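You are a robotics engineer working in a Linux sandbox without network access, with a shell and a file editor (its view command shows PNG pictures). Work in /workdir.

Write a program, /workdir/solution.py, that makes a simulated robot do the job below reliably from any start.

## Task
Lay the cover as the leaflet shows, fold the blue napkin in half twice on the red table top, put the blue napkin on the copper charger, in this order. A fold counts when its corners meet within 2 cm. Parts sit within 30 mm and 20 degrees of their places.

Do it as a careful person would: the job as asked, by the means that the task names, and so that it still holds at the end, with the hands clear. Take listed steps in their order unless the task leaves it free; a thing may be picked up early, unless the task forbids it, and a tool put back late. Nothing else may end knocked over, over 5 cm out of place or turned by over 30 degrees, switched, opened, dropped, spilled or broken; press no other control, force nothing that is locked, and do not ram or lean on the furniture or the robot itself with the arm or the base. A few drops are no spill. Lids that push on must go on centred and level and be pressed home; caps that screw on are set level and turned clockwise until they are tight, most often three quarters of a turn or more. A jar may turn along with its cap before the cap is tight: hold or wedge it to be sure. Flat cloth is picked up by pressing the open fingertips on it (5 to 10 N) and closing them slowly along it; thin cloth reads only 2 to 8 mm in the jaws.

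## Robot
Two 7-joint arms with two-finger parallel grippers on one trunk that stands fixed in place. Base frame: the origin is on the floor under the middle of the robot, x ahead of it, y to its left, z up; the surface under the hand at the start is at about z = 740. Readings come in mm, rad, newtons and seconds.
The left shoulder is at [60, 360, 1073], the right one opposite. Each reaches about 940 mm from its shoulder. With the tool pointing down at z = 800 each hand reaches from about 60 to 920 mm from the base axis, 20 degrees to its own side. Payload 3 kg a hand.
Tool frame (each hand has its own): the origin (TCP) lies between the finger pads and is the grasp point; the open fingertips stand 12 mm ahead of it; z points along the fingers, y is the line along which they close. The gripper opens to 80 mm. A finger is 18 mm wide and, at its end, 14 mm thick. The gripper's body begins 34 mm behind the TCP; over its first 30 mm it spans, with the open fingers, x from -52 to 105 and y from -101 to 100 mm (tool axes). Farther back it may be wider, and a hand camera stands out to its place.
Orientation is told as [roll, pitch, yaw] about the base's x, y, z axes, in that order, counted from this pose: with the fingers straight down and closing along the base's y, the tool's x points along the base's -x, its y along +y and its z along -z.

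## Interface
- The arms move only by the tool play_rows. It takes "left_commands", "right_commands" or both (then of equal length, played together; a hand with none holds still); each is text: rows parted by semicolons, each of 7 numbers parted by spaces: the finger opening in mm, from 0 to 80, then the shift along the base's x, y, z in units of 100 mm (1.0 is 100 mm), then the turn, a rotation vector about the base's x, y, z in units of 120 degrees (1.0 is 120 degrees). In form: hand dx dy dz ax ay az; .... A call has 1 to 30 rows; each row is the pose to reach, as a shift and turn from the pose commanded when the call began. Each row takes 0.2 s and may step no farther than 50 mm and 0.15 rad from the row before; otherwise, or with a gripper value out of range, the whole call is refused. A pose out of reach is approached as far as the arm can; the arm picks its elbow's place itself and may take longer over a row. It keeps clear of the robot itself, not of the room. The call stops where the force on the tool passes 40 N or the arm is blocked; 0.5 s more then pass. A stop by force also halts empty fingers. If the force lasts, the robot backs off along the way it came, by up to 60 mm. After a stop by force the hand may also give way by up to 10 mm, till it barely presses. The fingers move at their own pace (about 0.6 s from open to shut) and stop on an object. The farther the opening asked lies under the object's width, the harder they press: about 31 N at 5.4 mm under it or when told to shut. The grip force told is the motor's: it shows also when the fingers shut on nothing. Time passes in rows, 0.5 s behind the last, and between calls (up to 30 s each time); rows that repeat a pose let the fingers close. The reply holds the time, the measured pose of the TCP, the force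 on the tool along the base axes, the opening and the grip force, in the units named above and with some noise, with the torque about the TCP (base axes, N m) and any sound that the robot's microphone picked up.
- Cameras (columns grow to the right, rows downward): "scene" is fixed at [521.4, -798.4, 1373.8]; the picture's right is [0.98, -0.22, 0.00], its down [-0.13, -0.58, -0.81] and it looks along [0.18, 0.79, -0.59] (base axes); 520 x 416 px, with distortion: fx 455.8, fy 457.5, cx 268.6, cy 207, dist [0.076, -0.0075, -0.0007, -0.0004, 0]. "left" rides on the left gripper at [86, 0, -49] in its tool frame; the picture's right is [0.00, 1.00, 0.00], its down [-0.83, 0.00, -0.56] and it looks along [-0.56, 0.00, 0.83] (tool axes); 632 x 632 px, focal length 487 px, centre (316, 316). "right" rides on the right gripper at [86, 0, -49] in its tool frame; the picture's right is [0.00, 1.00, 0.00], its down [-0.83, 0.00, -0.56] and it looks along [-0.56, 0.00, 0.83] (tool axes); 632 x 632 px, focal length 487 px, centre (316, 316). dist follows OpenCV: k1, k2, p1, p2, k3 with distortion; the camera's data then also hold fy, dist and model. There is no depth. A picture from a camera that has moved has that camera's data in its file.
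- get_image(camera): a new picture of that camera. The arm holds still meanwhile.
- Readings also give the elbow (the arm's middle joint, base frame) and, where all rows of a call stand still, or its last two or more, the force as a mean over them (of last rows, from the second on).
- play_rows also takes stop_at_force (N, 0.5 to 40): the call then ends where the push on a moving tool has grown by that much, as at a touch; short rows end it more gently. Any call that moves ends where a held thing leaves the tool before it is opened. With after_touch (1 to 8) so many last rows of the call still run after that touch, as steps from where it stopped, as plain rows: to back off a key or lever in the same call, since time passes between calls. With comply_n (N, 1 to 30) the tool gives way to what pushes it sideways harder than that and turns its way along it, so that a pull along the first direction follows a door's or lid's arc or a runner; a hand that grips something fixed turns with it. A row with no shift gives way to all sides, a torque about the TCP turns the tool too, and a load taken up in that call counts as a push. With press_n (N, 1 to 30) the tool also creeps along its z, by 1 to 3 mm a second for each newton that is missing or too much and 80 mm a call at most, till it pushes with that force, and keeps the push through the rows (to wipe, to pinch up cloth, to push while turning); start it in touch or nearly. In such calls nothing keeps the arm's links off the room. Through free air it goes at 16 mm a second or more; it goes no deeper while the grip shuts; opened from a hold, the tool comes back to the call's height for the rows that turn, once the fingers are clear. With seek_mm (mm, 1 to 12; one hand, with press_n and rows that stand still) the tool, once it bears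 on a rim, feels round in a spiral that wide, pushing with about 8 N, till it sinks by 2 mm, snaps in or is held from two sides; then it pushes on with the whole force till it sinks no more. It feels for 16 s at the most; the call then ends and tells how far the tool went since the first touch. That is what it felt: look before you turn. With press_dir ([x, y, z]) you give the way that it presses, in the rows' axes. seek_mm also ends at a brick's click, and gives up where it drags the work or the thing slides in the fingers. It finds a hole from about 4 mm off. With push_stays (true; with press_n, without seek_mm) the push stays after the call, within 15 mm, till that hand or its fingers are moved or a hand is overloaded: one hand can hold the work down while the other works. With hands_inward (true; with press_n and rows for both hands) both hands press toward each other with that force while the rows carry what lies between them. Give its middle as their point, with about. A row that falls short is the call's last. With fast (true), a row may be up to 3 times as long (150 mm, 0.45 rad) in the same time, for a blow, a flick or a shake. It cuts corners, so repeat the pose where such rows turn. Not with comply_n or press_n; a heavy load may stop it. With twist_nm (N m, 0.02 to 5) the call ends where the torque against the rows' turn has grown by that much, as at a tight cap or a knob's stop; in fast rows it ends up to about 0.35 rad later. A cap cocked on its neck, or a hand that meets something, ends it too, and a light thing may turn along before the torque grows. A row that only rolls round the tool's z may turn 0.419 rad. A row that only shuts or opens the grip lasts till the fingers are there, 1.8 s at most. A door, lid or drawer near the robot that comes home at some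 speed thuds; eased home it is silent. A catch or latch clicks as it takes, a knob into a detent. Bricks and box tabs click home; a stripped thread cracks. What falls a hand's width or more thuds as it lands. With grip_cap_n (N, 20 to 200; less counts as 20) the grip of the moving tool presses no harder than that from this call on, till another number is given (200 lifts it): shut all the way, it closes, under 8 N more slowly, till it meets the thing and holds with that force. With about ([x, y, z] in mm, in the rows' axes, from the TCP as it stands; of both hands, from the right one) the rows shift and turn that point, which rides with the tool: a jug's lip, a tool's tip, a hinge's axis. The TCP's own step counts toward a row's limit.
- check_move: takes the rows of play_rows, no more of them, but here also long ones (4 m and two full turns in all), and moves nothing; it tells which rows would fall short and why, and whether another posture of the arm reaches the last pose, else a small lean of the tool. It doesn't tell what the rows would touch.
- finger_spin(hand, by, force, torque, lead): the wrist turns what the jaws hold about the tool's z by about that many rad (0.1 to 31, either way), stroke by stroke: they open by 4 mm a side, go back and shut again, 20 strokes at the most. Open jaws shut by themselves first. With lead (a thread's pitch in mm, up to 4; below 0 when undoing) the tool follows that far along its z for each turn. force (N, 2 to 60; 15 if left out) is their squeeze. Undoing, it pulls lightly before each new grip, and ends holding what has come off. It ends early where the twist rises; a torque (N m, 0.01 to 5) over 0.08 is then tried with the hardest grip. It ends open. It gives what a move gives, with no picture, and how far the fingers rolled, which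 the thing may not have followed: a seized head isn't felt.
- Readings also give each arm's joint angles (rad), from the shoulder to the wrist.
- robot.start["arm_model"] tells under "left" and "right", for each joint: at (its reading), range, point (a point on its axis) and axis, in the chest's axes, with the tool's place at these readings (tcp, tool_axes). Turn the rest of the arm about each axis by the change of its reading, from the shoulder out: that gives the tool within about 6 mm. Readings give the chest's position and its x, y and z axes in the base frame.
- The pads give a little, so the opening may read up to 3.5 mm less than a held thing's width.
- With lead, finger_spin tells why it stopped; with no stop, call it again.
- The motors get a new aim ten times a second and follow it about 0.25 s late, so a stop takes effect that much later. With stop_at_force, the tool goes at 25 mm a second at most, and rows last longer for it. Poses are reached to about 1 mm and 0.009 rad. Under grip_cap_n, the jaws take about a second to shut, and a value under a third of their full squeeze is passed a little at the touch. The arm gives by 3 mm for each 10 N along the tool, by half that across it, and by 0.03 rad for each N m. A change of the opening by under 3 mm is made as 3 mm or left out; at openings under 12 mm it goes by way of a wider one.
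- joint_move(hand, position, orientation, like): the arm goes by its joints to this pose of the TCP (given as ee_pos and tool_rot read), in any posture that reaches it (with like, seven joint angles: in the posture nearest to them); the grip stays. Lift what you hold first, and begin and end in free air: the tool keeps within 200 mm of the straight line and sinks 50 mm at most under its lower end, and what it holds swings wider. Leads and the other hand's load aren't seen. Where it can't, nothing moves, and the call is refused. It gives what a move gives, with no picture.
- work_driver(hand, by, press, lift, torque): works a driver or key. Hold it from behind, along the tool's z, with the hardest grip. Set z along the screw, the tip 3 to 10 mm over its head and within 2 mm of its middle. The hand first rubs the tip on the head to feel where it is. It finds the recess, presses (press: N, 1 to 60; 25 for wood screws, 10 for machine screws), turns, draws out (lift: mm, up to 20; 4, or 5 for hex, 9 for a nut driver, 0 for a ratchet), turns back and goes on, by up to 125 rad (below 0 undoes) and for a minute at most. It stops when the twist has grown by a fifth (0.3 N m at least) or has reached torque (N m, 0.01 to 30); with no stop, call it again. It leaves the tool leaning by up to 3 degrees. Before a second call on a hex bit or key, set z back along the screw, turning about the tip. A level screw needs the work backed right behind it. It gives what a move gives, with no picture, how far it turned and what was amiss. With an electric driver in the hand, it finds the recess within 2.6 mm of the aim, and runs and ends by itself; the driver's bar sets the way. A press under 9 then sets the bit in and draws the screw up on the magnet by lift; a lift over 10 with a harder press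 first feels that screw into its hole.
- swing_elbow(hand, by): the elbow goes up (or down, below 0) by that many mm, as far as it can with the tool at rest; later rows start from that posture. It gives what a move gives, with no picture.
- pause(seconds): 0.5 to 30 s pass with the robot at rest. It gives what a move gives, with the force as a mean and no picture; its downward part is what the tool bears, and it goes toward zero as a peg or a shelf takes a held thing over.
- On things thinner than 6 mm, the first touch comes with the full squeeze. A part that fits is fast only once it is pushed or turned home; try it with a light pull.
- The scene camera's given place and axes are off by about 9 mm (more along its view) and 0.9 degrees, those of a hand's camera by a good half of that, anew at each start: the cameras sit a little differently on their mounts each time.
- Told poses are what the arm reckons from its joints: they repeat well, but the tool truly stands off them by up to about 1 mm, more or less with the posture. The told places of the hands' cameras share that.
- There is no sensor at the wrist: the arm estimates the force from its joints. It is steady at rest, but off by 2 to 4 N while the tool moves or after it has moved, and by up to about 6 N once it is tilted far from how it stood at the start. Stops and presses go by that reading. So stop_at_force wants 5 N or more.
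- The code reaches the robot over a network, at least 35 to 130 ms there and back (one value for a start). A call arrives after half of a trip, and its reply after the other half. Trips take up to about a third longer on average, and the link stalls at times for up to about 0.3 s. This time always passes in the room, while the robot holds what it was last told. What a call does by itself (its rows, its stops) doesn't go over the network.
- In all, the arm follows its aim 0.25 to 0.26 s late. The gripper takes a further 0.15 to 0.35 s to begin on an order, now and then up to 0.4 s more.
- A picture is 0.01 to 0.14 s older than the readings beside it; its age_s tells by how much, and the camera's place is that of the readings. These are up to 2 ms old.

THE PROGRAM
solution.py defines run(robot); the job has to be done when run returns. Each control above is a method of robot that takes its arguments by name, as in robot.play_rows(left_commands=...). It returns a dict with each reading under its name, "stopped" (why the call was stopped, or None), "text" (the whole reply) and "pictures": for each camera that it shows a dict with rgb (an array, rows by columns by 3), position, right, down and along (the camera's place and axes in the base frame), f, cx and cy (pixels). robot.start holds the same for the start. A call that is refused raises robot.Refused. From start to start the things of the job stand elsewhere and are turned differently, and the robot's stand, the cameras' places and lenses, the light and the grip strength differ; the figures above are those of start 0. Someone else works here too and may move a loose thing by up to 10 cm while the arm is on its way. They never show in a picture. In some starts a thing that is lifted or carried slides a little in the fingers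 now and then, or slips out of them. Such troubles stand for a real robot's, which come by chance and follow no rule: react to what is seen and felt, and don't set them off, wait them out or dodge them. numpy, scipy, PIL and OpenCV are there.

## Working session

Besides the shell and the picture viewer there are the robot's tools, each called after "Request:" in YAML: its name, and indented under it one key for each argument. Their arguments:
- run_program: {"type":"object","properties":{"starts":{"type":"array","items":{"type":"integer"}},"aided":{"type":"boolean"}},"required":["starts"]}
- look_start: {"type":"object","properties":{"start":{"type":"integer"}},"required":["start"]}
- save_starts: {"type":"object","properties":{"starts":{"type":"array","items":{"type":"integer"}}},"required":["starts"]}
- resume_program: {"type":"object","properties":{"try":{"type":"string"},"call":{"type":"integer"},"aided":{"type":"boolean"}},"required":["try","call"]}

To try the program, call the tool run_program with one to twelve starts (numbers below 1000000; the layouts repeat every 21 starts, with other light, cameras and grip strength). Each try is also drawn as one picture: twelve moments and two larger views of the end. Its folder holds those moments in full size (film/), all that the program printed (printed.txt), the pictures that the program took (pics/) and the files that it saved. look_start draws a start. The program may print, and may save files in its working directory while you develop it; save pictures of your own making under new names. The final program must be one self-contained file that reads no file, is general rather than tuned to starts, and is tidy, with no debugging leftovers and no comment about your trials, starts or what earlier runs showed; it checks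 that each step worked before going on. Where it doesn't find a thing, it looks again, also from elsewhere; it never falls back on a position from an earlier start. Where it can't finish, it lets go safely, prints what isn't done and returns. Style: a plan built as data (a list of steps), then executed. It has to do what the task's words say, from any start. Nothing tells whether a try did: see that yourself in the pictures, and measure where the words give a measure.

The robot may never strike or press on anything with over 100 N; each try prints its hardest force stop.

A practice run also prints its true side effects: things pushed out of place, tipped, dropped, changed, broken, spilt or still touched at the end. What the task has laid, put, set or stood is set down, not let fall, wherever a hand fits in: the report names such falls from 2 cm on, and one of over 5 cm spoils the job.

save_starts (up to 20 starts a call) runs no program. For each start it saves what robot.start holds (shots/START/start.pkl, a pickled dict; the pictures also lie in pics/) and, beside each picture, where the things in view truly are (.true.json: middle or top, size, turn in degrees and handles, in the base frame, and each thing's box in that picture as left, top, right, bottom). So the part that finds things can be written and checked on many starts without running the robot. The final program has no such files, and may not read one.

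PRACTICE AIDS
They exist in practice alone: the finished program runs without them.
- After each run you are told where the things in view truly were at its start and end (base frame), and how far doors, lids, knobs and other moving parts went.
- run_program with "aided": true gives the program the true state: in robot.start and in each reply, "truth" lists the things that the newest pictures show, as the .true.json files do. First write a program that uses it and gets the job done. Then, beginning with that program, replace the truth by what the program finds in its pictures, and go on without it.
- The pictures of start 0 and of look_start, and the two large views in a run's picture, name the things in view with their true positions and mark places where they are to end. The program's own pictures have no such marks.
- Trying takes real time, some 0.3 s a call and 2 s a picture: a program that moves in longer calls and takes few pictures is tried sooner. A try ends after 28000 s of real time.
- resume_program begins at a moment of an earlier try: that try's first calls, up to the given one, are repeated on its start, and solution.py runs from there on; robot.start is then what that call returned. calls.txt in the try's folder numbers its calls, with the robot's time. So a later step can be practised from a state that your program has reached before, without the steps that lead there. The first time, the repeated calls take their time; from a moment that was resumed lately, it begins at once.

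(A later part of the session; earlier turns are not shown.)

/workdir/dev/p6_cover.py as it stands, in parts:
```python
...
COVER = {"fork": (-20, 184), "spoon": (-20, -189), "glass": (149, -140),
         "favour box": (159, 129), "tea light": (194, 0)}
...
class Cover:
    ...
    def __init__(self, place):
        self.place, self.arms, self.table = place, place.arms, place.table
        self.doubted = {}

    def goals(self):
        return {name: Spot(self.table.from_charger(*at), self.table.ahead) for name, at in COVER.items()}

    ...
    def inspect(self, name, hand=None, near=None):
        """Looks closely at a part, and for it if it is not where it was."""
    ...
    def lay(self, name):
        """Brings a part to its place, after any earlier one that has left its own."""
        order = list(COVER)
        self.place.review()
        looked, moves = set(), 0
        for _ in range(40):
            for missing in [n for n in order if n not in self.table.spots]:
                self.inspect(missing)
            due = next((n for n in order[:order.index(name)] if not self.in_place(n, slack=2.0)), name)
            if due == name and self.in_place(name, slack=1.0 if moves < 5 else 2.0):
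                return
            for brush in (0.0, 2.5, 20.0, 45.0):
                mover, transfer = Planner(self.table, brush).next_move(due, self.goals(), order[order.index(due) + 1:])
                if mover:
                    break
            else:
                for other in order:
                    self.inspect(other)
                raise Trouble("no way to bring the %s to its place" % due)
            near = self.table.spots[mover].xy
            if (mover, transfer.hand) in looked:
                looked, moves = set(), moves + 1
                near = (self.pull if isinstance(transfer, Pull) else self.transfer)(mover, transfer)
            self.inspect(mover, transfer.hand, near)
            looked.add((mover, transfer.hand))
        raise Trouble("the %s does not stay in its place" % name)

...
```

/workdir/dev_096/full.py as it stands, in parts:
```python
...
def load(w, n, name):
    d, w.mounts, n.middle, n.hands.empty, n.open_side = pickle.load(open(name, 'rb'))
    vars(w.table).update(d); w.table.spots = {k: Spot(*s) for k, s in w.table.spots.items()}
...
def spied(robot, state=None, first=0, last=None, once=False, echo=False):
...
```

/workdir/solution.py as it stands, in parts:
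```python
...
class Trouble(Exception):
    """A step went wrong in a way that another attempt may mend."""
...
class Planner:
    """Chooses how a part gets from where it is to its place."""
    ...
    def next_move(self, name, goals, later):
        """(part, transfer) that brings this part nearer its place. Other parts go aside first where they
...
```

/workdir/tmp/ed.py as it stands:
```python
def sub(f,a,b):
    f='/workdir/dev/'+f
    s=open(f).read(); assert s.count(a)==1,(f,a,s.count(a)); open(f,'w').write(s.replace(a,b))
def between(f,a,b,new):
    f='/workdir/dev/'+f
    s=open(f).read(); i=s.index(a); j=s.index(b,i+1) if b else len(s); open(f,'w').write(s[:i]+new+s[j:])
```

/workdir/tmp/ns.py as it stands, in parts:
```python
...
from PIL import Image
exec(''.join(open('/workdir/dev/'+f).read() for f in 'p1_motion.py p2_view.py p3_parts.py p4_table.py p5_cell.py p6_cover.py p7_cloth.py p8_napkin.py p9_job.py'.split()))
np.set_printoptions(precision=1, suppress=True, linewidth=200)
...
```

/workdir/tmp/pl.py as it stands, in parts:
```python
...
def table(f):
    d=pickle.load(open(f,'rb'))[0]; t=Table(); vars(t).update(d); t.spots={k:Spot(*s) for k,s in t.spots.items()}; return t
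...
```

```bash
cd /workdir; cat > tmp/e.py <<'E'
exec(open('tmp/ed.py').read())
sub('p6_cover.py','''            for brush in (0.0, 2.5, 20.0, 45.0):
''','''            for brush in self.brushes:
''')
sub('p6_cover.py','''            else:
                for other in order:
''','''            else:
                self.brushes = (0.0, 2.5, 20.0, 45.0)
                for other in order:
''')
sub('p6_cover.py','''        self.doubted = {}
''','''        self.doubted = {}
        self.brushes = (0.0,)       # more is allowed only after a second look at a part that cannot be taken
''')
E
python3 tmp/e.py; sed -n '/def lay/,/def check/p' dev/p6_cover.py; cat dev/e24.py; cat dev/p1_motion.py
```

```text
    def lay(self, name):
        """Brings a part to its place, after any earlier one that has left its own."""
        order = list(COVER)
        self.place.review()
        looked, moves = set(), 0
        for _ in range(40):
            for missing in [n for n in order if n not in self.table.spots]:
                self.inspect(missing)
            due = next((n for n in order[:order.index(name)] if not self.in_place(n, slack=2.0)), name)
            if due == name and self.in_place(name, slack=1.0 if moves < 5 else 2.0):
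                return
            for brush in self.brushes:
                mover, transfer = Planner(self.table, brush).next_move(due, self.goals(), order[order.index(due) + 1:])
                if mover:
                    break
            else:
                self.brushes = (0.0, 2.5, 20.0, 45.0)
                for other in order:
                    self.inspect(other)
                raise Trouble("no way to bring the %s to its place" % due)
            near = self.table.spots[mover].xy
            if (mover, transfer.hand) in looked:
                looked, moves = set(), moves + 1
                near = (self.pull if isinstance(transfer, Pull) else self.transfer)(mover, transfer)
            self.inspect(mover, transfer.hand, near)
            looked.add((mover, transfer.hand))
        raise Trouble("the %s does not stay in its place" % name)

    def check(self):


def run(robot):
    plan_of = make_plan
    def planned(place):
        plan = plan_of(place)
        plan[6] = plan[6]._replace(attempts=2)
        plan[1:6] = [s._replace(attempts=2) for s in plan[1:6]]
        plan[8:12] = [s._replace(attempts=3) for s in plan[8:12]]
        return plan
    globals()['make_plan'] = planned
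    spied(robot)
import contextlib
import functools
import itertools
import math
from collections import Counter, namedtuple

import cv2
import numpy as np
from scipy import ndimage, optimize
from scipy.spatial.transform import Rotation

# ---------------------------------------------------------------- the robot

HANDS = ("left", "right")
OTHER = {"left": "right", "right": "left"}
SIDE = {"left": 1.0, "right": -1.0}
TABLE_Z = 740.0
TIP = 12.0                      # the fingertips stand this far ahead of the TCP
TOUCH_Z = TABLE_Z + TIP         # TCP height at which they meet the table
ARM_REACH = 712.0               # shoulder to wrist centre, a little short of stretched
WRIST_BACK, WRIST_SIDE = 207.0, 88.0
FINGERS_DOWN = np.diag([-1.0, 1.0, -1.0])
CAMERA_AT = np.array([86.0, 0.0, -49.0])
CAMERA_LEAN = 34.2
PLAIN_POSTURE = [0.0, -0.4, 0.0, 2.6, 0.0, 0.9, 0.0]


class Trouble(Exception):
    """A step went wrong in a way that another attempt may mend."""


def heading(deg):
    return np.array([math.cos(math.radians(deg)), math.sin(math.radians(deg))])


def bearing(v):
    return math.degrees(math.atan2(v[1], v[0]))


def wrap(deg, period=360.0):
    return (deg + period / 2) % period - period / 2


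def length(v):
    return float(np.linalg.norm(v))


def pose(xy, z, yaw=0.0, pitch=0.0, roll=0.0):
    """A tool pose: x, y, z in mm, then roll, pitch, yaw in degrees."""
    return np.array([xy[0], xy[1], z, roll, pitch, yaw], float)


def raised(p, dz):
    return p + [0, 0, dz, 0, 0, 0]


def at_height(p, z):
    return raised(p, z - p[2])


def turn_of(p):
    return Rotation.from_euler("xyz", p[3:], degrees=True)


def tool_axes(p):
    (sr, sp, sy), (cr, cp, cy) = np.sin(np.radians(p[3:])), np.cos(np.radians(p[3:]))
    turn = np.array([[cy * cp, cy * sp * sr - sy * cr, cy * sp * cr + sy * sr],
                     [sy * cp, sy * sp * sr + cy * cr, sy * sp * cr - cy * sr],
                     [-sp, cp * sr, cp * cr]])
    return turn @ FINGERS_DOWN


def shoulder(hand):
    return np.array([60.0, 360.0 * SIDE[hand], 1073.0])


def wrist_twist(hand, p):
    """The tool's yaw against the arm's own direction, counted the way the wrist turns farther."""
    twist = -SIDE[hand] * (p[5] - bearing(p[:2] - shoulder(hand)[:2]))
    return 45.0 + wrap(twist - 45.0)


def unwound(hand, p):
    """The same pose, its yaw written so that blends stay inside the wrist's range."""
    q = p.copy()
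    q[5] = bearing(p[:2] - shoulder(hand)[:2]) - SIDE[hand] * wrist_twist(hand, p)
    return q


def stretch(hand, p):
    """Distance from the shoulder to the wrist centre at this tool pose."""
    along = tool_axes(p)[:, 2]
    v = p[:3] - WRIST_BACK * along - shoulder(hand)
    axial = v @ along
    return math.hypot(axial, length(v - axial * along) - WRIST_SIDE)


def reachable(hand, p):
    return stretch(hand, p) <= ARM_REACH and -105.0 <= wrist_twist(hand, p) <= 198.0


def within_reach(hand, p):
    """The pose, moved toward the shoulder if it lies too far out."""
    p = p.copy()
    while stretch(hand, p) > ARM_REACH + 1.0:
        p[:2] += 2.0 * heading(bearing(shoulder(hand)[:2] - p[:2]))
    return p


def drawn_in(hand, poses, leg=40.0):
    """The path through these poses in short legs, bent toward the shoulder where it would leave the reach."""
    path = [poses[0]]
    for a, b in zip(poses, poses[1:]):
        legs = math.ceil(max(length((b - a)[:3]) / leg, np.abs(b - a)[3:].sum() / 7.5))
        path += [within_reach(hand, p) for p in np.linspace(a, b, legs + 1)[1:]]
    return path


def viewpoint(target, distance, yaw, pitch):
    """The tool pose from which its camera looks at a point from that far."""
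    p = pose((0, 0), 0, yaw, pitch)
    axes = tool_axes(p)
    lean = math.radians(CAMERA_LEAN)
    sight = axes @ [-math.sin(lean), 0.0, math.cos(lean)]
    p[:3] = np.asarray(target, float) - distance * sight - axes @ CAMERA_AT
    return p


class Arms:
    """Absolute tool paths on top of the robot's relative rows."""

    def __init__(self, robot):
        self.robot = robot
        self.reply = robot.start
        self.aim = {h: self.measured(h) for h in HANDS}
        self.opening = {h: min(80.0, self.width(h)) for h in HANDS}
        self.pressed = set()        # hands whose aim a press has shifted

    def measured(self, hand):
        angles = np.degrees(self.reply[hand + "_tool_rot"])
        return unwound(hand, np.concatenate([self.reply[hand + "_ee_pos"], angles]))

    def width(self, hand):
        return self.reply[hand + "_width"]

    def force(self, hand):
        return np.array(self.reply[hand + "_wrist_force"])

    def arrived(self, hand, p, within=2.0):
        here = self.measured(hand)
        turn = math.degrees((turn_of(here) * turn_of(p).inv()).magnitude())
        return length(here[:3] - p[:3]) <= within and turn <= within / 2

    def play(self, paths, openings=None, **options):
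        """Plays one pose a row for each hand, with one opening or one a row; returns why it stopped, if it did."""
        rows = max(len(path) for path in paths.values())
        openings = {hand: np.broadcast_to((openings or {}).get(hand, self.opening[hand]), rows) for hand in paths}
        for first in range(0, rows, 30):
            commands = {}
            for hand, path in paths.items():
                part = list(zip(openings[hand], list(path) + [path[-1]] * rows))[first:first + 30]
                commands[hand + "_commands"] = "; ".join(self.row(hand, *row) for row in part)
                self.opening[hand], self.aim[hand] = part[-1][0], part[-1][1].copy()
            self.reply = self.robot.play_rows(**commands, **options)
            stopped = self.reply["stopped"]
            if "out of reach" in self.reply["text"] or not ("press_n" in options or all(
                    self.arrived(hand, self.aim[hand], 9.0) for hand in paths)):
                stopped = stopped or "fell short"
            for hand in paths:
                if stopped or "press_n" in options or hand in self.pressed:
                    self.aim[hand] = self.measured(hand)
            self.pressed = self.pressed | set(paths) if "press_n" in options else self.pressed - set(paths)
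            if stopped:
                return stopped
        return None

    def can_play(self, paths):
        """Whether the arms, from their present postures, can follow these rows."""
        commands = {hand + "_commands": "; ".join(self.row(hand, self.opening[hand], p) for p in path[:30])
                    for hand, path in paths.items()}
        return "fall short" not in self.robot.check_move(**commands)["text"]

    def row(self, hand, opening, p):
        shift = (p[:3] - self.aim[hand][:3]) / 100.0
        turn = (turn_of(p) * turn_of(self.aim[hand]).inv()).as_rotvec() / math.radians(120.0)
        return " ".join("%.5f" % v for v in (opening, *shift, *turn))

    def paths(self, *goals, step=45.0):
        """Rows through a series of {hand: pose}, the hands keeping pace with each other."""
        here = {hand: self.aim[hand] for goal in goals for hand in goal}
        paths = {hand: [] for hand in here}
        for goal in goals:
            there = {h: unwound(h, goal[h]) if h in goal else here[h] for h in here}
            rows = max(math.ceil(max(length((there[h] - here[h])[:3]) / step,
                                     np.abs(there[h] - here[h])[3:].sum() / 8.0, 1.0)) for h in here)
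            for hand in here:
                paths[hand] += list(np.linspace(here[hand], there[hand], rows + 1)[1:])
            here = there
        return paths

    def move(self, hand, *poses, opening=None, step=45.0, **options):
        openings = None if opening is None else {hand: opening}
        return self.play(self.paths(*({hand: p} for p in poses), step=step), openings, **options)

    def grip(self, hand, opening, rows=1, **options):
        return self.play({hand: [self.aim[hand]] * rows}, {hand: opening}, **options)

    def wound_up(self, hand):
        return np.abs(self.reply[hand + "_joint angles"][:5:2]).max() > 0.6

    def swing_to(self, hand, p):
        """Goes to a pose by the joints, into a plain posture."""
        with contextlib.suppress(self.robot.Refused):
            self.reply = self.robot.joint_move(hand=hand, position=p[:3].tolist(), like=PLAIN_POSTURE,
                                               orientation=np.radians(wrap(p[3:])).tolist())
            self.aim[hand] = self.measured(hand)

    def raise_elbow(self, hand):
        """Brings up an elbow that has swung out sideways, where it would run the shoulder into its stop."""
        if abs(self.reply[hand + "_joint angles"][2]) > 0.6:
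            with contextlib.suppress(self.robot.Refused):
                self.reply = self.robot.swing_elbow(hand=hand, by=200)

    def picture(self, camera):
        return self.robot.get_image(camera=camera)["pictures"][camera]
```

```bash
cd /workdir; cat > tmp/e.py <<'E'
exec(open('tmp/ed.py').read())
between('p6_cover.py','''            for brush in self.brushes:
''','''            near = self.table.spots[mover].xy
''','''            mover, transfer = self.next_move(due, order[order.index(due) + 1:])
''')
sub('p6_cover.py','''    def check(self):
''','''    def next_move(self, name, later):
        for brush in self.brushes:
            mover, transfer = Planner(self.table, brush).next_move(name, self.goals(), later)
            if mover:
                return mover, transfer
        self.brushes = (0.0, 2.5, 20.0, 45.0)
        for other in COVER:
            self.inspect(other)
        raise Trouble("no way to bring the %s to its place" % name)

    def check(self):
''')
E
python3 tmp/e.py; sed -n '/def lay/,/def check/p' dev/p6_cover.py; cat > dev/e26.py <<'E'


def run(robot):
    plan_of = make_plan
    def planned(place):
        plan = plan_of(place)
        return [plan[0], *(s._replace(attempts=3) for s in plan[1:6]), plan[-2], plan[-1]]
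    globals()['make_plan'] = planned
    spied(robot)
E
./mk2.sh p9_job.py spy.py full.py e26.py; python3 -c "import ast;ast.parse(open('solution.py').read())"
```

```text
    def lay(self, name):
        """Brings a part to its place, after any earlier one that has left its own."""
        order = list(COVER)
        self.place.review()
        looked, moves = set(), 0
        for _ in range(40):
            for missing in [n for n in order if n not in self.table.spots]:
                self.inspect(missing)
            due = next((n for n in order[:order.index(name)] if not self.in_place(n, slack=2.0)), name)
            if due == name and self.in_place(name, slack=1.0 if moves < 5 else 2.0):
                return
            mover, transfer = self.next_move(due, order[order.index(due) + 1:])
            near = self.table.spots[mover].xy
            if (mover, transfer.hand) in looked:
                looked, moves = set(), moves + 1
                near = (self.pull if isinstance(transfer, Pull) else self.transfer)(mover, transfer)
            self.inspect(mover, transfer.hand, near)
            looked.add((mover, transfer.hand))
        raise Trouble("the %s does not stay in its place" % name)

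    def next_move(self, name, later):
        for brush in self.brushes:
            mover, transfer = Planner(self.table, brush).next_move(name, self.goals(), later)
            if mover:
                return mover, transfer
        self.brushes = (0.0, 2.5, 20.0, 45.0)
        for other in COVER:
            self.inspect(other)
        raise Trouble("no way to bring the %s to its place" % name)

    def check(self):
2394 ../solution.py
```

Request:
run_program:
  starts: [10513,10516,10517,10518,10519,10500,10501,10502,10503,10510,10508,10515]
  aided: true

```text
start 10513: the program crashed; ended at 0 s after 0 calls; force stops 0; side effects: none; picture: runs/097_start10513/film.png
truly, at the start (base frame, mm): dessert fork middle [850.0, 287.0, 746.0], turned -96.0 degrees; dessert spoon middle [761.0, 247.0, 747.0], turned -101.0 degrees; blue shot glass middle [680.0, 106.0, 774.0], turned -60.0 degrees; pink favour box middle [670.0, -462.0, 761.0], turned -80.0 degrees; gold tea light middle [842.0, -21.0, 755.0], turned -86.0 degrees; blue napkin middle [588.0, 220.0, 758.0], its own corners [[619.0, 304.0, 742.0], [673.0, 174.0, 741.0], [638.0, 104.0, 741.0], [505.0, 228.0, 741.0]], 29% lying open; red table top top [810.0, 0.0, 740.0], turned -90.0 degrees; cover charger top [650.0, -170.0, 745.0], turned -90.0 degrees; copper charger middle [650.0, -170.0, 747.0], turned -90.0 degrees
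truly, at the end (base frame, mm): dessert fork middle [850.0, 287.0, 746.0], turned -96.0 degrees; dessert spoon middle [761.0, 247.0, 747.0], turned -101.0 degrees; blue shot glass middle [680.0, 106.0, 774.0], turned -60.0 degrees; pink favour box middle [670.0, -462.0, 761.0], turned -80.0 degrees; gold tea light middle [842.0, -21.0, 755.0], turned -86.0 degrees; blue napkin middle [588.0, 220.0, 758.0], its own corners [[619.0, 304.0, 742.0], [673.0, 174.0, 741.0], [638.0, 104.0, 741.0], [505.0, 228.0, 741.0]], 29% lying open; red table top top [810.0, 0.0, 740.0], turned -90.0 degrees; cover charger top [650.0, -170.0, 745.0], turned -90.0 degrees; copper charger middle [650.0, -170.0, 747.0], turned -90.0 degrees
Traceback (most recent call last):
  File "solution.py", line 2394, in run
    spied(robot)
    ~~~~~^^^^^^^
  File "solution.py", line 2352, in spied
    spy(w, n, aided); spy_cover(w, c)
    ~~~^^^^^^^^^^^^^
  File "solution.py", line 2289, in spy
    wrapm(n, 'look', after=looked)
    ~~~~~^^^^^^^^^^^^^^^^^^^^^^^^^
  File "solution.py", line 2271, in wrapm
    f = getattr(obj, name)
AttributeError: 'Cover' object has no attribute 'look'

start 10516: the program crashed; ended at 0 s after 0 calls; force stops 0; side effects: none; picture: runs/097_start10516/film.png
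truly, at the start (base frame, mm): dessert fork middle [818.0, 240.0, 746.0], turned -72.0 degrees; dessert spoon middle [730.0, 326.0, 747.0], turned -83.0 degrees; blue shot glass middle [734.0, 144.0, 774.0], turned -102.0 degrees; pink favour box middle [872.0, -389.0, 761.0], turned -56.0 degrees; gold tea light middle [762.0, 44.0, 755.0], turned -114.0 degrees; blue napkin middle [588.0, 220.0, 758.0], its own corners [[619.0, 304.0, 742.0], [673.0, 174.0, 741.0], [638.0, 104.0, 741.0], [505.0, 228.0, 741.0]], 29% lying open; red table top top [810.0, 0.0, 740.0], turned -90.0 degrees; cover charger top [650.0, -170.0, 745.0], turned -90.0 degrees; copper charger middle [650.0, -170.0, 747.0], turned -90.0 degrees
truly, at the end (base frame, mm): dessert fork middle [818.0, 240.0, 746.0], turned -72.0 degrees; dessert spoon middle [730.0, 326.0, 747.0], turned -83.0 degrees; blue shot glass middle [734.0, 144.0, 774.0], turned -102.0 degrees; pink favour box middle [872.0, -389.0, 761.0], turned -56.0 degrees; gold tea light middle [762.0, 44.0, 755.0], turned -114.0 degrees; blue napkin middle [588.0, 220.0, 758.0], its own corners [[619.0, 304.0, 742.0], [673.0, 174.0, 741.0], [638.0, 104.0, 741.0], [505.0, 228.0, 741.0]], 29% lying open; red table top top [810.0, 0.0, 740.0], turned -90.0 degrees; cover charger top [650.0, -170.0, 745.0], turned -90.0 degrees; copper charger middle [650.0, -170.0, 747.0], turned -90.0 degrees
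Traceback (most recent call last):
  File "solution.py", line 2394, in run
    spied(robot)
    ~~~~~^^^^^^^
  File "solution.py", line 2352, in spied
    spy(w, n, aided); spy_cover(w, c)
    ~~~^^^^^^^^^^^^^
  File "solution.py", line 2289, in spy
    wrapm(n, 'look', after=looked)
    ~~~~~^^^^^^^^^^^^^^^^^^^^^^^^^
  File "solution.py", line 2271, in wrapm
    f = getattr(obj, name)
AttributeError: 'Cover' object has no attribute 'look'

start 10517: the program crashed; ended at 0 s after 0 calls; force stops 0; side effects: none; picture: runs/097_start10517/film.png
truly, at the start (base frame, mm): dessert fork middle [882.0, 181.0, 746.0], turned -104.0 degrees; dessert spoon middle [756.0, 203.0, 747.0], turned -93.0 degrees; blue shot glass middle [702.0, 33.0, 774.0], turned -123.0 degrees; pink favour box middle [801.0, -474.0, 761.0], turned -84.0 degrees; gold tea light middle [785.0, -49.0, 755.0], turned -119.0 degrees; blue napkin middle [588.0, 120.0, 758.0], its own corners [[619.0, 204.0, 742.0], [673.0, 74.0, 741.0], [638.0, 4.0, 741.0], [505.0, 128.0, 741.0]], 29% lying open; red table top top [810.0, -100.0, 740.0], turned -90.0 degrees; cover charger top [650.0, -270.0, 745.0], turned -90.0 degrees; copper charger middle [650.0, -270.0, 747.0], turned -90.0 degrees
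truly, at the end (base frame, mm): dessert fork middle [882.0, 181.0, 746.0], turned -104.0 degrees; dessert spoon middle [756.0, 203.0, 747.0], turned -93.0 degrees; blue shot glass middle [702.0, 33.0, 774.0], turned -123.0 degrees; pink favour box middle [801.0, -474.0, 761.0], turned -84.0 degrees; gold tea light middle [785.0, -49.0, 755.0], turned -119.0 degrees; blue napkin middle [588.0, 120.0, 758.0], its own corners [[619.0, 204.0, 742.0], [673.0, 74.0, 741.0], [638.0, 4.0, 741.0], [505.0, 128.0, 741.0]], 29% lying open; red table top top [810.0, -100.0, 740.0], turned -90.0 degrees; cover charger top [650.0, -270.0, 745.0], turned -90.0 degrees; copper charger middle [650.0, -270.0, 747.0], turned -90.0 degrees
Traceback (most recent call last):
  File "solution.py", line 2394, in run
    spied(robot)
    ~~~~~^^^^^^^
  File "solution.py", line 2352, in spied
    spy(w, n, aided); spy_cover(w, c)
    ~~~^^^^^^^^^^^^^
  File "solution.py", line 2289, in spy
    wrapm(n, 'look', after=looked)
    ~~~~~^^^^^^^^^^^^^^^^^^^^^^^^^
  File "solution.py", line 2271, in wrapm
    f = getattr(obj, name)
AttributeError: 'Cover' object has no attribute 'look'

start 10518: the program crashed; ended at 0 s after 0 calls; force stops 0; side effects: none; picture: runs/097_start10518/film.png
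truly, at the start (base frame, mm): dessert fork middle [851.0, 292.0, 746.0], turned -96.0 degrees; dessert spoon middle [746.0, 280.0, 747.0], turned -112.0 degrees; blue shot glass middle [709.0, 80.0, 774.0], turned -62.0 degrees; pink favour box middle [845.0, -295.0, 761.0], turned -75.0 degrees; gold tea light middle [864.0, -77.0, 755.0], turned -85.0 degrees; blue napkin middle [588.0, 220.0, 758.0], its own corners [[619.0, 305.0, 742.0], [673.0, 174.0, 741.0], [638.0, 104.0, 741.0], [505.0, 228.0, 741.0]], 29% lying open; red table top top [810.0, 0.0, 740.0], turned -90.0 degrees; cover charger top [650.0, -170.0, 745.0], turned -90.0 degrees; copper charger middle [650.0, -170.0, 747.0], turned -90.0 degrees
truly, at the end (base frame, mm): dessert fork middle [851.0, 292.0, 746.0], turned -96.0 degrees; dessert spoon middle [746.0, 280.0, 747.0], turned -112.0 degrees; blue shot glass middle [709.0, 80.0, 774.0], turned -62.0 degrees; pink favour box middle [845.0, -295.0, 761.0], turned -75.0 degrees; gold tea light middle [864.0, -77.0, 755.0], turned -85.0 degrees; blue napkin middle [588.0, 220.0, 758.0], its own corners [[619.0, 305.0, 742.0], [673.0, 174.0, 741.0], [638.0, 104.0, 741.0], [505.0, 228.0, 741.0]], 29% lying open; red table top top [810.0, 0.0, 740.0], turned -90.0 degrees; cover charger top [650.0, -170.0, 745.0], turned -90.0 degrees; copper charger middle [650.0, -170.0, 747.0], turned -90.0 degrees
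Traceback (most recent call last):
  File "solution.py", line 2394, in run
    spied(robot)
    ~~~~~^^^^^^^
  File "solution.py", line 2352, in spied
    spy(w, n, aided); spy_cover(w, c)
    ~~~^^^^^^^^^^^^^
  File "solution.py", line 2289, in spy
    wrapm(n, 'look', after=looked)
    ~~~~~^^^^^^^^^^^^^^^^^^^^^^^^^
  File "solution.py", line 2271, in wrapm
    f = getattr(obj, name)
AttributeError: 'Cover' object has no attribute 'look'

start 10519: the program crashed; ended at 0 s after 0 calls; force stops 0; side effects: none; picture: runs/097_start10519/film.png
truly, at the start (base frame, mm): dessert fork middle [845.0, 333.0, 746.0], turned -72.0 degrees; dessert spoon middle [725.0, 281.0, 747.0], turned -84.0 degrees; blue shot glass middle [820.0, 122.0, 774.0], turned -116.0 degrees; pink favour box middle [777.0, -384.0, 761.0], turned -53.0 degrees; gold tea light middle [701.0, 106.0, 755.0], turned -86.0 degrees; blue napkin middle [588.0, 220.0, 758.0], its own corners [[619.0, 304.0, 742.0], [673.0, 174.0, 741.0], [638.0, 104.0, 741.0], [505.0, 228.0, 741.0]], 29% lying open; red table top top [810.0, 0.0, 740.0], turned -90.0 degrees; cover charger top [650.0, -170.0, 745.0], turned -90.0 degrees; copper charger middle [650.0, -170.0, 747.0], turned -90.0 degrees; leaflet middle [968.0, -25.0, 873.0], turned -90.0 degrees
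truly, at the end (base frame, mm): dessert fork middle [845.0, 333.0, 746.0], turned -72.0 degrees; dessert spoon middle [725.0, 281.0, 747.0], turned -84.0 degrees; blue shot glass middle [820.0, 122.0, 774.0], turned -116.0 degrees; pink favour box middle [777.0, -384.0, 761.0], turned -53.0 degrees; gold tea light middle [701.0, 106.0, 755.0], turned -86.0 degrees; blue napkin middle [588.0, 220.0, 758.0], its own corners [[619.0, 304.0, 742.0], [673.0, 174.0, 741.0], [638.0, 104.0, 741.0], [505.0, 228.0, 741.0]], 29% lying open; red table top top [810.0, 0.0, 740.0], turned -90.0 degrees; cover charger top [650.0, -170.0, 745.0], turned -90.0 degrees; copper charger middle [650.0, -170.0, 747.0], turned -90.0 degrees; leaflet middle [968.0, -25.0, 873.0], turned -90.0 degrees
Traceback (most recent call last):
  File "solution.py", line 2394, in run
    spied(robot)
    ~~~~~^^^^^^^
  File "solution.py", line 2352, in spied
    spy(w, n, aided); spy_cover(w, c)
    ~~~^^^^^^^^^^^^^
  File "solution.py", line 2289, in spy
    wrapm(n, 'look', after=looked)
    ~~~~~^^^^^^^^^^^^^^^^^^^^^^^^^
  File "solution.py", line 2271, in wrapm
    f = getattr(obj, name)
AttributeError: 'Cover' object has no attribute 'look'

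start 10500: the program crashed; ended at 0 s after 0 calls; force stops 0; side effects: none; picture: runs/097_start10500/film.png
truly, at the start (base frame, mm): dessert fork middle [831.0, 275.0, 746.0], turned -92.0 degrees; dessert spoon middle [764.0, 339.0, 747.0], turned -94.0 degrees; blue shot glass middle [736.0, 136.0, 774.0], turned -62.0 degrees; pink favour box middle [856.0, -436.0, 761.0], turned -82.0 degrees; gold tea light middle [813.0, 103.0, 755.0], turned -95.0 degrees; blue napkin middle [588.0, 220.0, 758.0], its own corners [[619.0, 304.0, 742.0], [673.0, 174.0, 741.0], [638.0, 104.0, 741.0], [505.0, 228.0, 741.0]], 29% lying open; red table top top [810.0, 0.0, 740.0], turned -90.0 degrees; cover charger top [650.0, -170.0, 745.0], turned -90.0 degrees; copper charger middle [650.0, -170.0, 747.0], turned -90.0 degrees
truly, at the end (base frame, mm): dessert fork middle [831.0, 275.0, 746.0], turned -92.0 degrees; dessert spoon middle [764.0, 339.0, 747.0], turned -94.0 degrees; blue shot glass middle [736.0, 136.0, 774.0], turned -62.0 degrees; pink favour box middle [856.0, -436.0, 761.0], turned -82.0 degrees; gold tea light middle [813.0, 103.0, 755.0], turned -95.0 degrees; blue napkin middle [588.0, 220.0, 758.0], its own corners [[619.0, 304.0, 742.0], [673.0, 174.0, 741.0], [638.0, 104.0, 741.0], [505.0, 228.0, 741.0]], 29% lying open; red table top top [810.0, 0.0, 740.0], turned -90.0 degrees; cover charger top [650.0, -170.0, 745.0], turned -90.0 degrees; copper charger middle [650.0, -170.0, 747.0], turned -90.0 degrees
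Traceback (most recent call last):
  File "solution.py", line 2394, in run
    spied(robot)
    ~~~~~^^^^^^^
  File "solution.py", line 2352, in spied
    spy(w, n, aided); spy_cover(w, c)
    ~~~^^^^^^^^^^^^^
  File "solution.py", line 2289, in spy
    wrapm(n, 'look', after=looked)
    ~~~~~^^^^^^^^^^^^^^^^^^^^^^^^^
  File "solution.py", line 2271, in wrapm
    f = getattr(obj, name)
AttributeError: 'Cover' object has no attribute 'look'

start 10501: the program crashed; ended at 0 s after 0 calls; force stops 0; side effects: none; picture: runs/097_start10501/film.png
truly, at the start (base frame, mm): dessert fork middle [843.0, 246.0, 746.0], turned -92.0 degrees; dessert spoon middle [742.0, 292.0, 747.0], turned -111.0 degrees; blue shot glass middle [712.0, 145.0, 774.0], turned -82.0 degrees; pink favour box middle [890.0, -281.0, 761.0], turned -88.0 degrees; gold tea light middle [766.0, 45.0, 755.0], turned -119.0 degrees; blue napkin middle [588.0, 220.0, 758.0], its own corners [[619.0, 304.0, 742.0], [673.0, 174.0, 741.0], [638.0, 104.0, 741.0], [505.0, 228.0, 741.0]], 29% lying open; red table top top [810.0, 0.0, 740.0], turned -90.0 degrees; cover charger top [650.0, -170.0, 745.0], turned -90.0 degrees; copper charger middle [650.0, -170.0, 747.0], turned -90.0 degrees
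truly, at the end (base frame, mm): dessert fork middle [843.0, 246.0, 746.0], turned -92.0 degrees; dessert spoon middle [742.0, 292.0, 747.0], turned -111.0 degrees; blue shot glass middle [712.0, 145.0, 774.0], turned -82.0 degrees; pink favour box middle [890.0, -281.0, 761.0], turned -88.0 degrees; gold tea light middle [766.0, 45.0, 755.0], turned -119.0 degrees; blue napkin middle [588.0, 220.0, 758.0], its own corners [[619.0, 304.0, 742.0], [673.0, 174.0, 741.0], [638.0, 104.0, 741.0], [505.0, 228.0, 741.0]], 29% lying open; red table top top [810.0, 0.0, 740.0], turned -90.0 degrees; cover charger top [650.0, -170.0, 745.0], turned -90.0 degrees; copper charger middle [650.0, -170.0, 747.0], turned -90.0 degrees
Traceback (most recent call last):
  File "solution.py", line 2394, in run
    spied(robot)
    ~~~~~^^^^^^^
  File "solution.py", line 2352, in spied
    spy(w, n, aided); spy_cover(w, c)
    ~~~^^^^^^^^^^^^^
  File "solution.py", line 2289, in spy
    wrapm(n, 'look', after=looked)
    ~~~~~^^^^^^^^^^^^^^^^^^^^^^^^^
  File "solution.py", line 2271, in wrapm
    f = getattr(obj, name)
AttributeError: 'Cover' object has no attribute 'look'

start 10502: the program crashed; ended at 0 s after 0 calls; force stops 0; side effects: none; picture: runs/097_start10502/film.png
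truly, at the start (base frame, mm): dessert fork middle [859.0, 298.0, 746.0], turned -75.0 degrees; dessert spoon middle [742.0, 292.0, 747.0], turned -87.0 degrees; blue shot glass middle [748.0, 29.0, 774.0], turned -87.0 degrees; pink favour box middle [903.0, -400.0, 761.0], turned -60.0 degrees; gold tea light middle [810.0, 65.0, 755.0], turned -94.0 degrees; blue napkin middle [588.0, 220.0, 758.0], its own corners [[619.0, 304.0, 742.0], [673.0, 174.0, 741.0], [638.0, 104.0, 741.0], [505.0, 228.0, 741.0]], 29% lying open; red table top top [810.0, 0.0, 740.0], turned -90.0 degrees; cover charger top [650.0, -170.0, 745.0], turned -90.0 degrees; copper charger middle [650.0, -170.0, 747.0], turned -90.0 degrees
truly, at the end (base frame, mm): dessert fork middle [859.0, 298.0, 746.0], turned -75.0 degrees; dessert spoon middle [742.0, 292.0, 747.0], turned -87.0 degrees; blue shot glass middle [748.0, 29.0, 774.0], turned -87.0 degrees; pink favour box middle [903.0, -400.0, 761.0], turned -60.0 degrees; gold tea light middle [810.0, 65.0, 755.0], turned -94.0 degrees; blue napkin middle [588.0, 220.0, 758.0], its own corners [[619.0, 304.0, 742.0], [673.0, 174.0, 741.0], [638.0, 104.0, 741.0], [505.0, 228.0, 741.0]], 29% lying open; red table top top [810.0, 0.0, 740.0], turned -90.0 degrees; cover charger top [650.0, -170.0, 745.0], turned -90.0 degrees; copper charger middle [650.0, -170.0, 747.0], turned -90.0 degrees
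Traceback (most recent call last):
  File "solution.py", line 2394, in run
    spied(robot)
    ~~~~~^^^^^^^
  File "solution.py", line 2352, in spied
    spy(w, n, aided); spy_cover(w, c)
    ~~~^^^^^^^^^^^^^
  File "solution.py", line 2289, in spy
    wrapm(n, 'look', after=looked)
    ~~~~~^^^^^^^^^^^^^^^^^^^^^^^^^
  File "solution.py", line 2271, in wrapm
    f = getattr(obj, name)
AttributeError: 'Cover' object has no attribute 'look'

start 10503: the program crashed; ended at 0 s after 0 calls; force stops 0; side effects: none; picture: runs/097_start10503/film.png
truly, at the start (base frame, mm): dessert fork middle [827.0, 272.0, 746.0], turned -92.0 degrees; dessert spoon middle [762.0, 301.0, 747.0], turned -85.0 degrees; blue shot glass middle [733.0, 30.0, 774.0], turned -76.0 degrees; pink favour box middle [939.0, -376.0, 761.0], turned -44.0 degrees; gold tea light middle [699.0, 106.0, 755.0], turned -110.0 degrees; blue napkin middle [588.0, 220.0, 758.0], its own corners [[619.0, 304.0, 742.0], [673.0, 174.0, 741.0], [638.0, 104.0, 741.0], [505.0, 228.0, 741.0]], 29% lying open; red table top top [810.0, 0.0, 740.0], turned -90.0 degrees; cover charger top [650.0, -170.0, 745.0], turned -90.0 degrees; copper charger middle [650.0, -170.0, 747.0], turned -90.0 degrees
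truly, at the end (base frame, mm): dessert fork middle [827.0, 272.0, 746.0], turned -92.0 degrees; dessert spoon middle [762.0, 301.0, 747.0], turned -85.0 degrees; blue shot glass middle [733.0, 30.0, 774.0], turned -76.0 degrees; pink favour box middle [939.0, -376.0, 761.0], turned -44.0 degrees; gold tea light middle [699.0, 106.0, 755.0], turned -110.0 degrees; blue napkin middle [588.0, 220.0, 758.0], its own corners [[619.0, 304.0, 742.0], [673.0, 174.0, 741.0], [638.0, 104.0, 741.0], [505.0, 228.0, 741.0]], 29% lying open; red table top top [810.0, 0.0, 740.0], turned -90.0 degrees; cover charger top [650.0, -170.0, 745.0], turned -90.0 degrees; copper charger middle [650.0, -170.0, 747.0], turned -90.0 degrees
Traceback (most recent call last):
  File "solution.py", line 2394, in run
    spied(robot)
    ~~~~~^^^^^^^
  File "solution.py", line 2352, in spied
    spy(w, n, aided); spy_cover(w, c)
    ~~~^^^^^^^^^^^^^
  File "solution.py", line 2289, in spy
    wrapm(n, 'look', after=looked)
    ~~~~~^^^^^^^^^^^^^^^^^^^^^^^^^
  File "solution.py", line 2271, in wrapm
    f = getattr(obj, name)
AttributeError: 'Cover' object has no attribute 'look'

start 10510: the program crashed; ended at 0 s after 0 calls; force stops 0; side effects: none; picture: runs/097_start10510/film.png
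truly, at the start (base frame, mm): dessert fork middle [872.0, 289.0, 746.0], turned -83.0 degrees; dessert spoon middle [760.0, 275.0, 747.0], turned -99.0 degrees; blue shot glass middle [713.0, 52.0, 774.0], turned -63.0 degrees; pink favour box middle [866.0, -406.0, 761.0], turned -70.0 degrees; gold tea light middle [797.0, 52.0, 755.0], turned -92.0 degrees; blue napkin middle [588.0, 220.0, 758.0], its own corners [[619.0, 305.0, 742.0], [673.0, 174.0, 741.0], [638.0, 104.0, 741.0], [505.0, 228.0, 741.0]], 29% lying open; red table top top [810.0, 0.0, 740.0], turned -90.0 degrees; cover charger top [650.0, -170.0, 745.0], turned -90.0 degrees; copper charger middle [650.0, -170.0, 747.0], turned -90.0 degrees
truly, at the end (base frame, mm): dessert fork middle [872.0, 289.0, 746.0], turned -83.0 degrees; dessert spoon middle [760.0, 275.0, 747.0], turned -99.0 degrees; blue shot glass middle [713.0, 52.0, 774.0], turned -63.0 degrees; pink favour box middle [866.0, -406.0, 761.0], turned -70.0 degrees; gold tea light middle [797.0, 52.0, 755.0], turned -92.0 degrees; blue napkin middle [588.0, 220.0, 758.0], its own corners [[619.0, 305.0, 742.0], [673.0, 174.0, 741.0], [638.0, 104.0, 741.0], [505.0, 228.0, 741.0]], 29% lying open; red table top top [810.0, 0.0, 740.0], turned -90.0 degrees; cover charger top [650.0, -170.0, 745.0], turned -90.0 degrees; copper charger middle [650.0, -170.0, 747.0], turned -90.0 degrees
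Traceback (most recent call last):
  File "solution.py", line 2394, in run
    spied(robot)
    ~~~~~^^^^^^^
  File "solution.py", line 2352, in spied
    spy(w, n, aided); spy_cover(w, c)
    ~~~^^^^^^^^^^^^^
  File "solution.py", line 2289, in spy
    wrapm(n, 'look', after=looked)
    ~~~~~^^^^^^^^^^^^^^^^^^^^^^^^^
  File "solution.py", line 2271, in wrapm
    f = getattr(obj, name)
AttributeError: 'Cover' object has no attribute 'look'

start 10508: the program crashed; ended at 0 s after 0 calls; force stops 0; side effects: none; picture: runs/097_start10508/film.png
truly, at the start (base frame, mm): dessert fork middle [826.0, 331.0, 746.0], turned -89.0 degrees; dessert spoon middle [746.0, 268.0, 747.0], turned -106.0 degrees; blue shot glass middle [713.0, 27.0, 774.0], turned -128.0 degrees; pink favour box middle [733.0, -426.0, 761.0], turned -62.0 degrees; gold tea light middle [781.0, 112.0, 755.0], turned -70.0 degrees; blue napkin middle [588.0, 220.0, 758.0], its own corners [[619.0, 304.0, 742.0], [673.0, 174.0, 741.0], [638.0, 104.0, 741.0], [505.0, 228.0, 741.0]], 29% lying open; red table top top [810.0, 0.0, 740.0], turned -90.0 degrees; cover charger top [650.0, -170.0, 745.0], turned -90.0 degrees; copper charger middle [650.0, -170.0, 747.0], turned -90.0 degrees
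truly, at the end (base frame, mm): dessert fork middle [826.0, 331.0, 746.0], turned -89.0 degrees; dessert spoon middle [746.0, 268.0, 747.0], turned -106.0 degrees; blue shot glass middle [713.0, 27.0, 774.0], turned -128.0 degrees; pink favour box middle [733.0, -426.0, 761.0], turned -62.0 degrees; gold tea light middle [781.0, 112.0, 755.0], turned -70.0 degrees; blue napkin middle [588.0, 220.0, 758.0], its own corners [[619.0, 304.0, 742.0], [673.0, 174.0, 741.0], [638.0, 104.0, 741.0], [505.0, 228.0, 741.0]], 29% lying open; red table top top [810.0, 0.0, 740.0], turned -90.0 degrees; cover charger top [650.0, -170.0, 745.0], turned -90.0 degrees; copper charger middle [650.0, -170.0, 747.0], turned -90.0 degrees
Traceback (most recent call last):
  File "solution.py", line 2394, in run
    spied(robot)
    ~~~~~^^^^^^^
  File "solution.py", line 2352, in spied
    spy(w, n, aided); spy_cover(w, c)
    ~~~^^^^^^^^^^^^^
  File "solution.py", line 2289, in spy
    wrapm(n, 'look', after=looked)
    ~~~~~^^^^^^^^^^^^^^^^^^^^^^^^^
  File "solution.py", line 2271, in wrapm
    f = getattr(obj, name)
AttributeError: 'Cover' object has no attribute 'look'

start 10515: the program crashed; ended at 0 s after 0 calls; force stops 0; side effects: none; picture: runs/097_start10515/film.png
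truly, at the start (base frame, mm): dessert fork middle [820.0, 270.0, 746.0], turned -93.0 degrees; dessert spoon middle [899.0, 374.0, 747.0], turned -91.0 degrees; blue shot glass middle [742.0, 152.0, 774.0], turned -56.0 degrees; pink favour box middle [687.0, -308.0, 761.0], turned -95.0 degrees; gold tea light middle [821.0, 135.0, 755.0], turned -104.0 degrees; blue napkin middle [588.0, 320.0, 758.0], its own corners [[619.0, 404.0, 742.0], [673.0, 274.0, 741.0], [638.0, 204.0, 741.0], [505.0, 328.0, 741.0]], 29% lying open; red table top top [810.0, 100.0, 740.0], turned -90.0 degrees; cover charger top [650.0, -70.0, 745.0], turned -90.0 degrees; copper charger middle [650.0, -70.0, 747.0], turned -90.0 degrees; leaflet middle [1004.0, -42.0, 873.0], turned -95.0 degrees
truly, at the end (base frame, mm): dessert fork middle [820.0, 270.0, 746.0], turned -93.0 degrees; dessert spoon middle [899.0, 374.0, 747.0], turned -91.0 degrees; blue shot glass middle [742.0, 152.0, 774.0], turned -56.0 degrees; pink favour box middle [687.0, -308.0, 761.0], turned -95.0 degrees; gold tea light middle [821.0, 135.0, 755.0], turned -104.0 degrees; blue napkin middle [588.0, 320.0, 758.0], its own corners [[619.0, 404.0, 742.0], [673.0, 274.0, 741.0], [638.0, 204.0, 741.0], [505.0, 328.0, 741.0]], 29% lying open; red table top top [810.0, 100.0, 740.0], turned -90.0 degrees; cover charger top [650.0, -70.0, 745.0], turned -90.0 degrees; copper charger middle [650.0, -70.0, 747.0], turned -90.0 degrees; leaflet middle [1004.0, -42.0, 873.0], turned -95.0 degrees
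Traceback (most recent call last):
  File "solution.py", line 2394, in run
    spied(robot)
    ~~~~~^^^^^^^
  File "solution.py", line 2352, in spied
    spy(w, n, aided); spy_cover(w, c)
    ~~~^^^^^^^^^^^^^
  File "solution.py", line 2289, in spy
    wrapm(n, 'look', after=looked)
    ~~~~~^^^^^^^^^^^^^^^^^^^^^^^^^
  File "solution.py", line 2271, in wrapm
    f = getattr(obj, name)
AttributeError: 'Cover' object has no attribute 'look'
```

```bash
cd /workdir; cat dev/full.py; sed -n 1,200p dev/spy.py | head -90
```

```text
class Counting:
    def __init__(self, robot):
        self._r, self.n, self.start, self.Refused = robot, 0, robot.start, robot.Refused
    def __getattr__(self, name):
        f = getattr(self._r, name)
        def g(**k):
            self.n += 1
            return f(**k)
        return g
def dump(w, n, name):
    pickle.dump((vars(w.table) | {'spots': {k: tuple(s) for k, s in w.table.spots.items()}}, w.mounts, n.middle, n.hands.empty, n.open_side), open(name, 'wb'))
def load(w, n, name):
    d, w.mounts, n.middle, n.hands.empty, n.open_side = pickle.load(open(name, 'rb'))
    vars(w.table).update(d); w.table.spots = {k: Spot(*s) for k, s in w.table.spots.items()}
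def spy_cover(w, c):
    def tr(name, t):
        a = w.table.spots[name]; way = c.carrying_way(name, t)
        print('  %.0f %s %s c%d %s->%s lift %s' % (w.arms.reply['clock'], name, t.hand, t.cost, I([*a.xy, a.yaw]), I([*t.goal.xy, t.goal.yaw]), I([p[2] - t.pick.pose[2] for p in way[::3]])), flush=True)
    wrapm(c, 'transfer', before=tr)
    wrapm(c, 'pull', before=lambda name, t: print('  %.0f pull' % w.arms.reply['clock'], name, w.table.spots[name], I(t.start), I(t.end)))
def spied(robot, state=None, first=0, last=None, once=False, echo=False):
    aided = 'truth' in robot.start
    robot = Counting(robot)
    w = Workplace(robot)
    plan = make_plan(w)
    n, c = plan[6].action.__self__, plan[7].action.__self__
    if state: load(w, n, state)
    spy(w, n, aided); spy_cover(w, c)
    log = []
    qf = open('q.txt', 'w')
    def traced(r, *a, **k):
        g = w.arms
        print(robot.n, '%.0f' % g.reply['clock'], *[(I(g.measured(h)), np.round(g.reply[h + '_joint angles'], 1).tolist()) for h in HANDS], (r or '')[:30], file=qf, flush=True)
    wrapm(w.arms, 'play', after=traced); wrapm(w.arms, 'swing_to', after=traced); wrapm(w.arms, 'raise_elbow', after=traced)
    def wrapped(i, step):
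        def f():
            name = 's_%d.pkl' % robot.n
            dump(w, n, name)
            print('== %d %s  call %d T %.0f' % (i, step.what, robot.n, w.arms.reply['clock']), flush=True)
            try: step.action()
            except Exception as e:
                if not isinstance(e, Trouble): import traceback; traceback.print_exc(file=__import__('sys').stdout); log.append('EXC')
                log.append('%d@%.0f %s' % (i, w.arms.reply['clock'], str(e)[:70])); raise
            if aided and i in (8, 9, 10, 11):
                t = truth_of(w)
                if t:
                    k = np.array(t['own_corners']); D = np.linalg.norm(k[:, None] - k, axis=2)
                    log.append('F%d %s' % (i - 7, I(np.sort(D, axis=1)[:, 1].max()) if i == 8 else I(D.max())))
        return step._replace(action=f)
    steps = [wrapped(i, s) for i, s in enumerate(plan)]
    if first: steps = [s._replace(action=(lambda s=s, done=[]: s.action() if done else done.append(1))) if i < first else s for i, s in enumerate(steps)]
    if once: steps = [s._replace(attempts=1) if i >= 6 else s for i, s in enumerate(steps)]
    import traceback, sys, io
    out = open('log.txt', 'w'); so = sys.stdout; sys.stdout = out
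    try:
        undone = execute(steps[:last])
    except Exception:
        traceback.print_exc(file=out); undone = ['crash']; log.append(traceback.format_exc()[-400:])
    sys.stdout = so; out.close()
    if echo: print(open('log.txt').read()[-1750:])
    print('UNDONE' if undone else 'DONE', log)


import os, pickle
np.set_printoptions(precision=0, suppress=True, linewidth=200)
def truth_of(w, cams=('scene', 'left', 'right')):
    for cam in cams:
        for t in w.arms.robot.get_image(camera=cam).get('truth', []):
            if t['name'] == 'blue napkin': return t
def nap(w, tag=''):
    t = truth_of(w)
    if t is None: return print('   ', tag, 'no truth')
    c = np.array(t['own_corners']); l = np.hstack([w.table.local(c[:, :2]), c[:, 2:] - 740])
    D = [[length(a - b) for a in c] for b in c]
    print('    T %.0f' % w.arms.reply['clock'], tag, np.rint(l).astype(int).tolist(), 'open', t['lies_open'], 'top', int(t['top_z'] - 740), 'sides', [int(D[i][i - 1]) for i in range(4)], 'max', int(np.max(D)), flush=True)
def wrapm(obj, name, before=None, after=None):
    f = getattr(obj, name)
    def g(*a, **k):
        if before: before(*a, **k)
        r = f(*a, **k)
        if after: after(r, *a, **k)
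        return r
    setattr(obj, name, g)
def I(a): return np.rint(np.asarray(a, float)).astype(int).tolist()
def spy(w, n, aided=True):
    g = w.arms
    def stop(s, paths, *a, **o):
        if s and 'stop_at_force' not in o:
            print('   STOP', g.reply['clock'], s, [l[:160] for l in g.reply['text'].split('\n') if 'reach' in l or 'clear' in l or 'short' in l], {h: (I(g.measured(h)), I(p[-1]), I(g.reply[h + '_elbow'])) for h, p in paths.items()}, flush=True)
    wrapm(g, 'play', after=stop)
    wrapm(g, 'can_play', after=lambda r, p: print('   can', r, [I(g.reply[h + '_elbow']) for h in HANDS], '' if r else g.robot.check_move(**{hand + "_commands": "; ".join(g.row(hand, g.opening[hand], q) for q in path[:30]) for hand, path in p.items()})['text'][:700].replace('\n', ' | '), flush=True))
    T = (lambda tag: nap(w, tag)) if aided else (lambda tag: None)
    def looked(sh, *a, **k):
        s = sh.sheet(); print('  look %.0f' % g.reply['clock'], I(s.corners), 'size %.0f %.0f turn %.0f miss %s fill %.2f' % (*s[1:4], I(s[4]), s[5]), flush=True); T('')
    wrapm(n, 'look', after=looked)
    wrapm(n, 'corners_near', after=lambda r, h, *a: print('  corners', h, [(I(c.at), int(c.inward), int(c.angle), c.legs, round(c.shading, 2)) for c in r], flush=True))
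    wrapm(n.hands, 'pinch', after=lambda r, h, *a: print('  pinch', h, r, I([*a[0].at, a[0].yaw]), g.width(h), n.hands.empty[h], flush=True))
    wrapm(n.hands, 'tauten', after=lambda r: (print('  taut %.0f' % r, I(n.hands.points())), T('')))
    def sc(c, t): print('  scoop', I(c)); T('before')
    wrapm(n.hands, 'scoop', before=sc, after=lambda r, c, t: print('   widths', n.hands.last, r, flush=True))
    wrapm(g, 'play', after=lambda *a, **k: g.opening['left'] == 0 and setattr(n.hands, 'last', [g.width(h) for h in HANDS]))
    wrapm(n, 'drag_end', before=lambda c, s: print('  drag', I(s)), after=lambda *a: T('dragged'))
    wrapm(n.hands, 'let_go', before=lambda *a: (print('  let go', I(n.hands.points()), [g.width(h) for h in HANDS]), T('held')))
    wrapm(n.hands, 'open_wide', before=lambda *a: (print('  open', I(n.hands.points()), [g.width(h) for h in HANDS], [I(g.aim[h][3:]) for h in HANDS]), T('held')))
    def glanced(sh, h, at, yaw, d, *a):
        if d > 300: print('  glance', h, 'area %.2f' % (sh.area / NAPKIN ** 2), 'len', I(length(sh.tips(HEAD)[0] - HEAD)), [(I(c.at), c.legs, round(c.shading, 2)) for c in sh.corners()], flush=True); T('')
    wrapm(n, 'glance', after=glanced)
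    forces = []
    wrapm(g, 'play', after=lambda *a, **k: forces.append(round(float((g.force('right') - g.force('left'))[1] / 2), 1)))
    wrapm(n.hands, 'tauten', before=lambda: forces.clear(), after=lambda r: print('  forces', forces[:2], forces[-7:]))
    for way in ('take_hem', 'take_corners', 'take_askew'): wrapm(n, way, after=lambda r, s, way=way: print('  ' + way, r, 'area %.2f' % (s.area / NAPKIN ** 2), flush=True))
    wrapm(n, 'free_corners', after=lambda *a: T('free'))
    nc = Shape.end_corner
    def near(self, e, *a):
        r = nc(self, e, *a); print('    end', I(r), 'expected', I(e), flush=True); return r
    Shape.end_corner = near
LAID = {13: '015_start13', 15: '015_start15', 17: '015_start17'}
START = int(os.getcwd().split('start')[-1]) if 'start' in os.getcwd() else 0
RUN = int(os.getcwd().split('/')[-1].split('_')[0]) if os.getcwd().split('/')[-1][:1].isdigit() else 0
def resumed(robot, fresh=False):
    w = Workplace(robot)
    d, w.mounts = pickle.load(open('/workdir/runs/%s/laid.pkl' % LAID[START], 'rb'))
    vars(w.table).update(d); w.table.spots = {n: Spot(*s) for n, s in w.table.spots.items()}
    w.table.cloth[:] = False
    if fresh: w.find_edge(); print('edge', w.table.edge, w.table.ahead, w.table.charger)
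    else: w.table.edge, w.table.ahead = 450 - w.table.charger[0], 0.0
    n = Napkin(w); spy(w, n)
    return w, n
```

```bash
cd /workdir; cat > dev/e26.py <<'E'


def run(robot):
    import types
    plan_of = make_plan
    def planned(place):
        plan = plan_of(place)
        plan[6] = plan[6]._replace(action=types.MethodType(lambda self: None, plan[6].action.__self__))
        plan[1:6] = [s._replace(attempts=3) for s in plan[1:6]]
        return plan
    globals()['make_plan'] = planned
    spied(robot, last=8)
E
./mk2.sh p9_job.py spy.py full.py e26.py; mkdir -p tmp/fake; cd tmp/fake; cat > f.py <<'E'
import pickle,glob,runpy
class R:
    class Refused(Exception): pass
    start=pickle.load(open(sorted(glob.glob('/workdir/shots/*/start.pkl'))[0],'rb'))
    def get_image(self,camera): return self.start
    def play_rows(self,**k): raise SystemExit('reached play_rows')
runpy.run_path('/workdir/solution.py')['run'](R())
E
python3 f.py; cat log.txt
```

```text
2397 ../solution.py
== 0 look the table over  call 0 T 0reached play_rows
```

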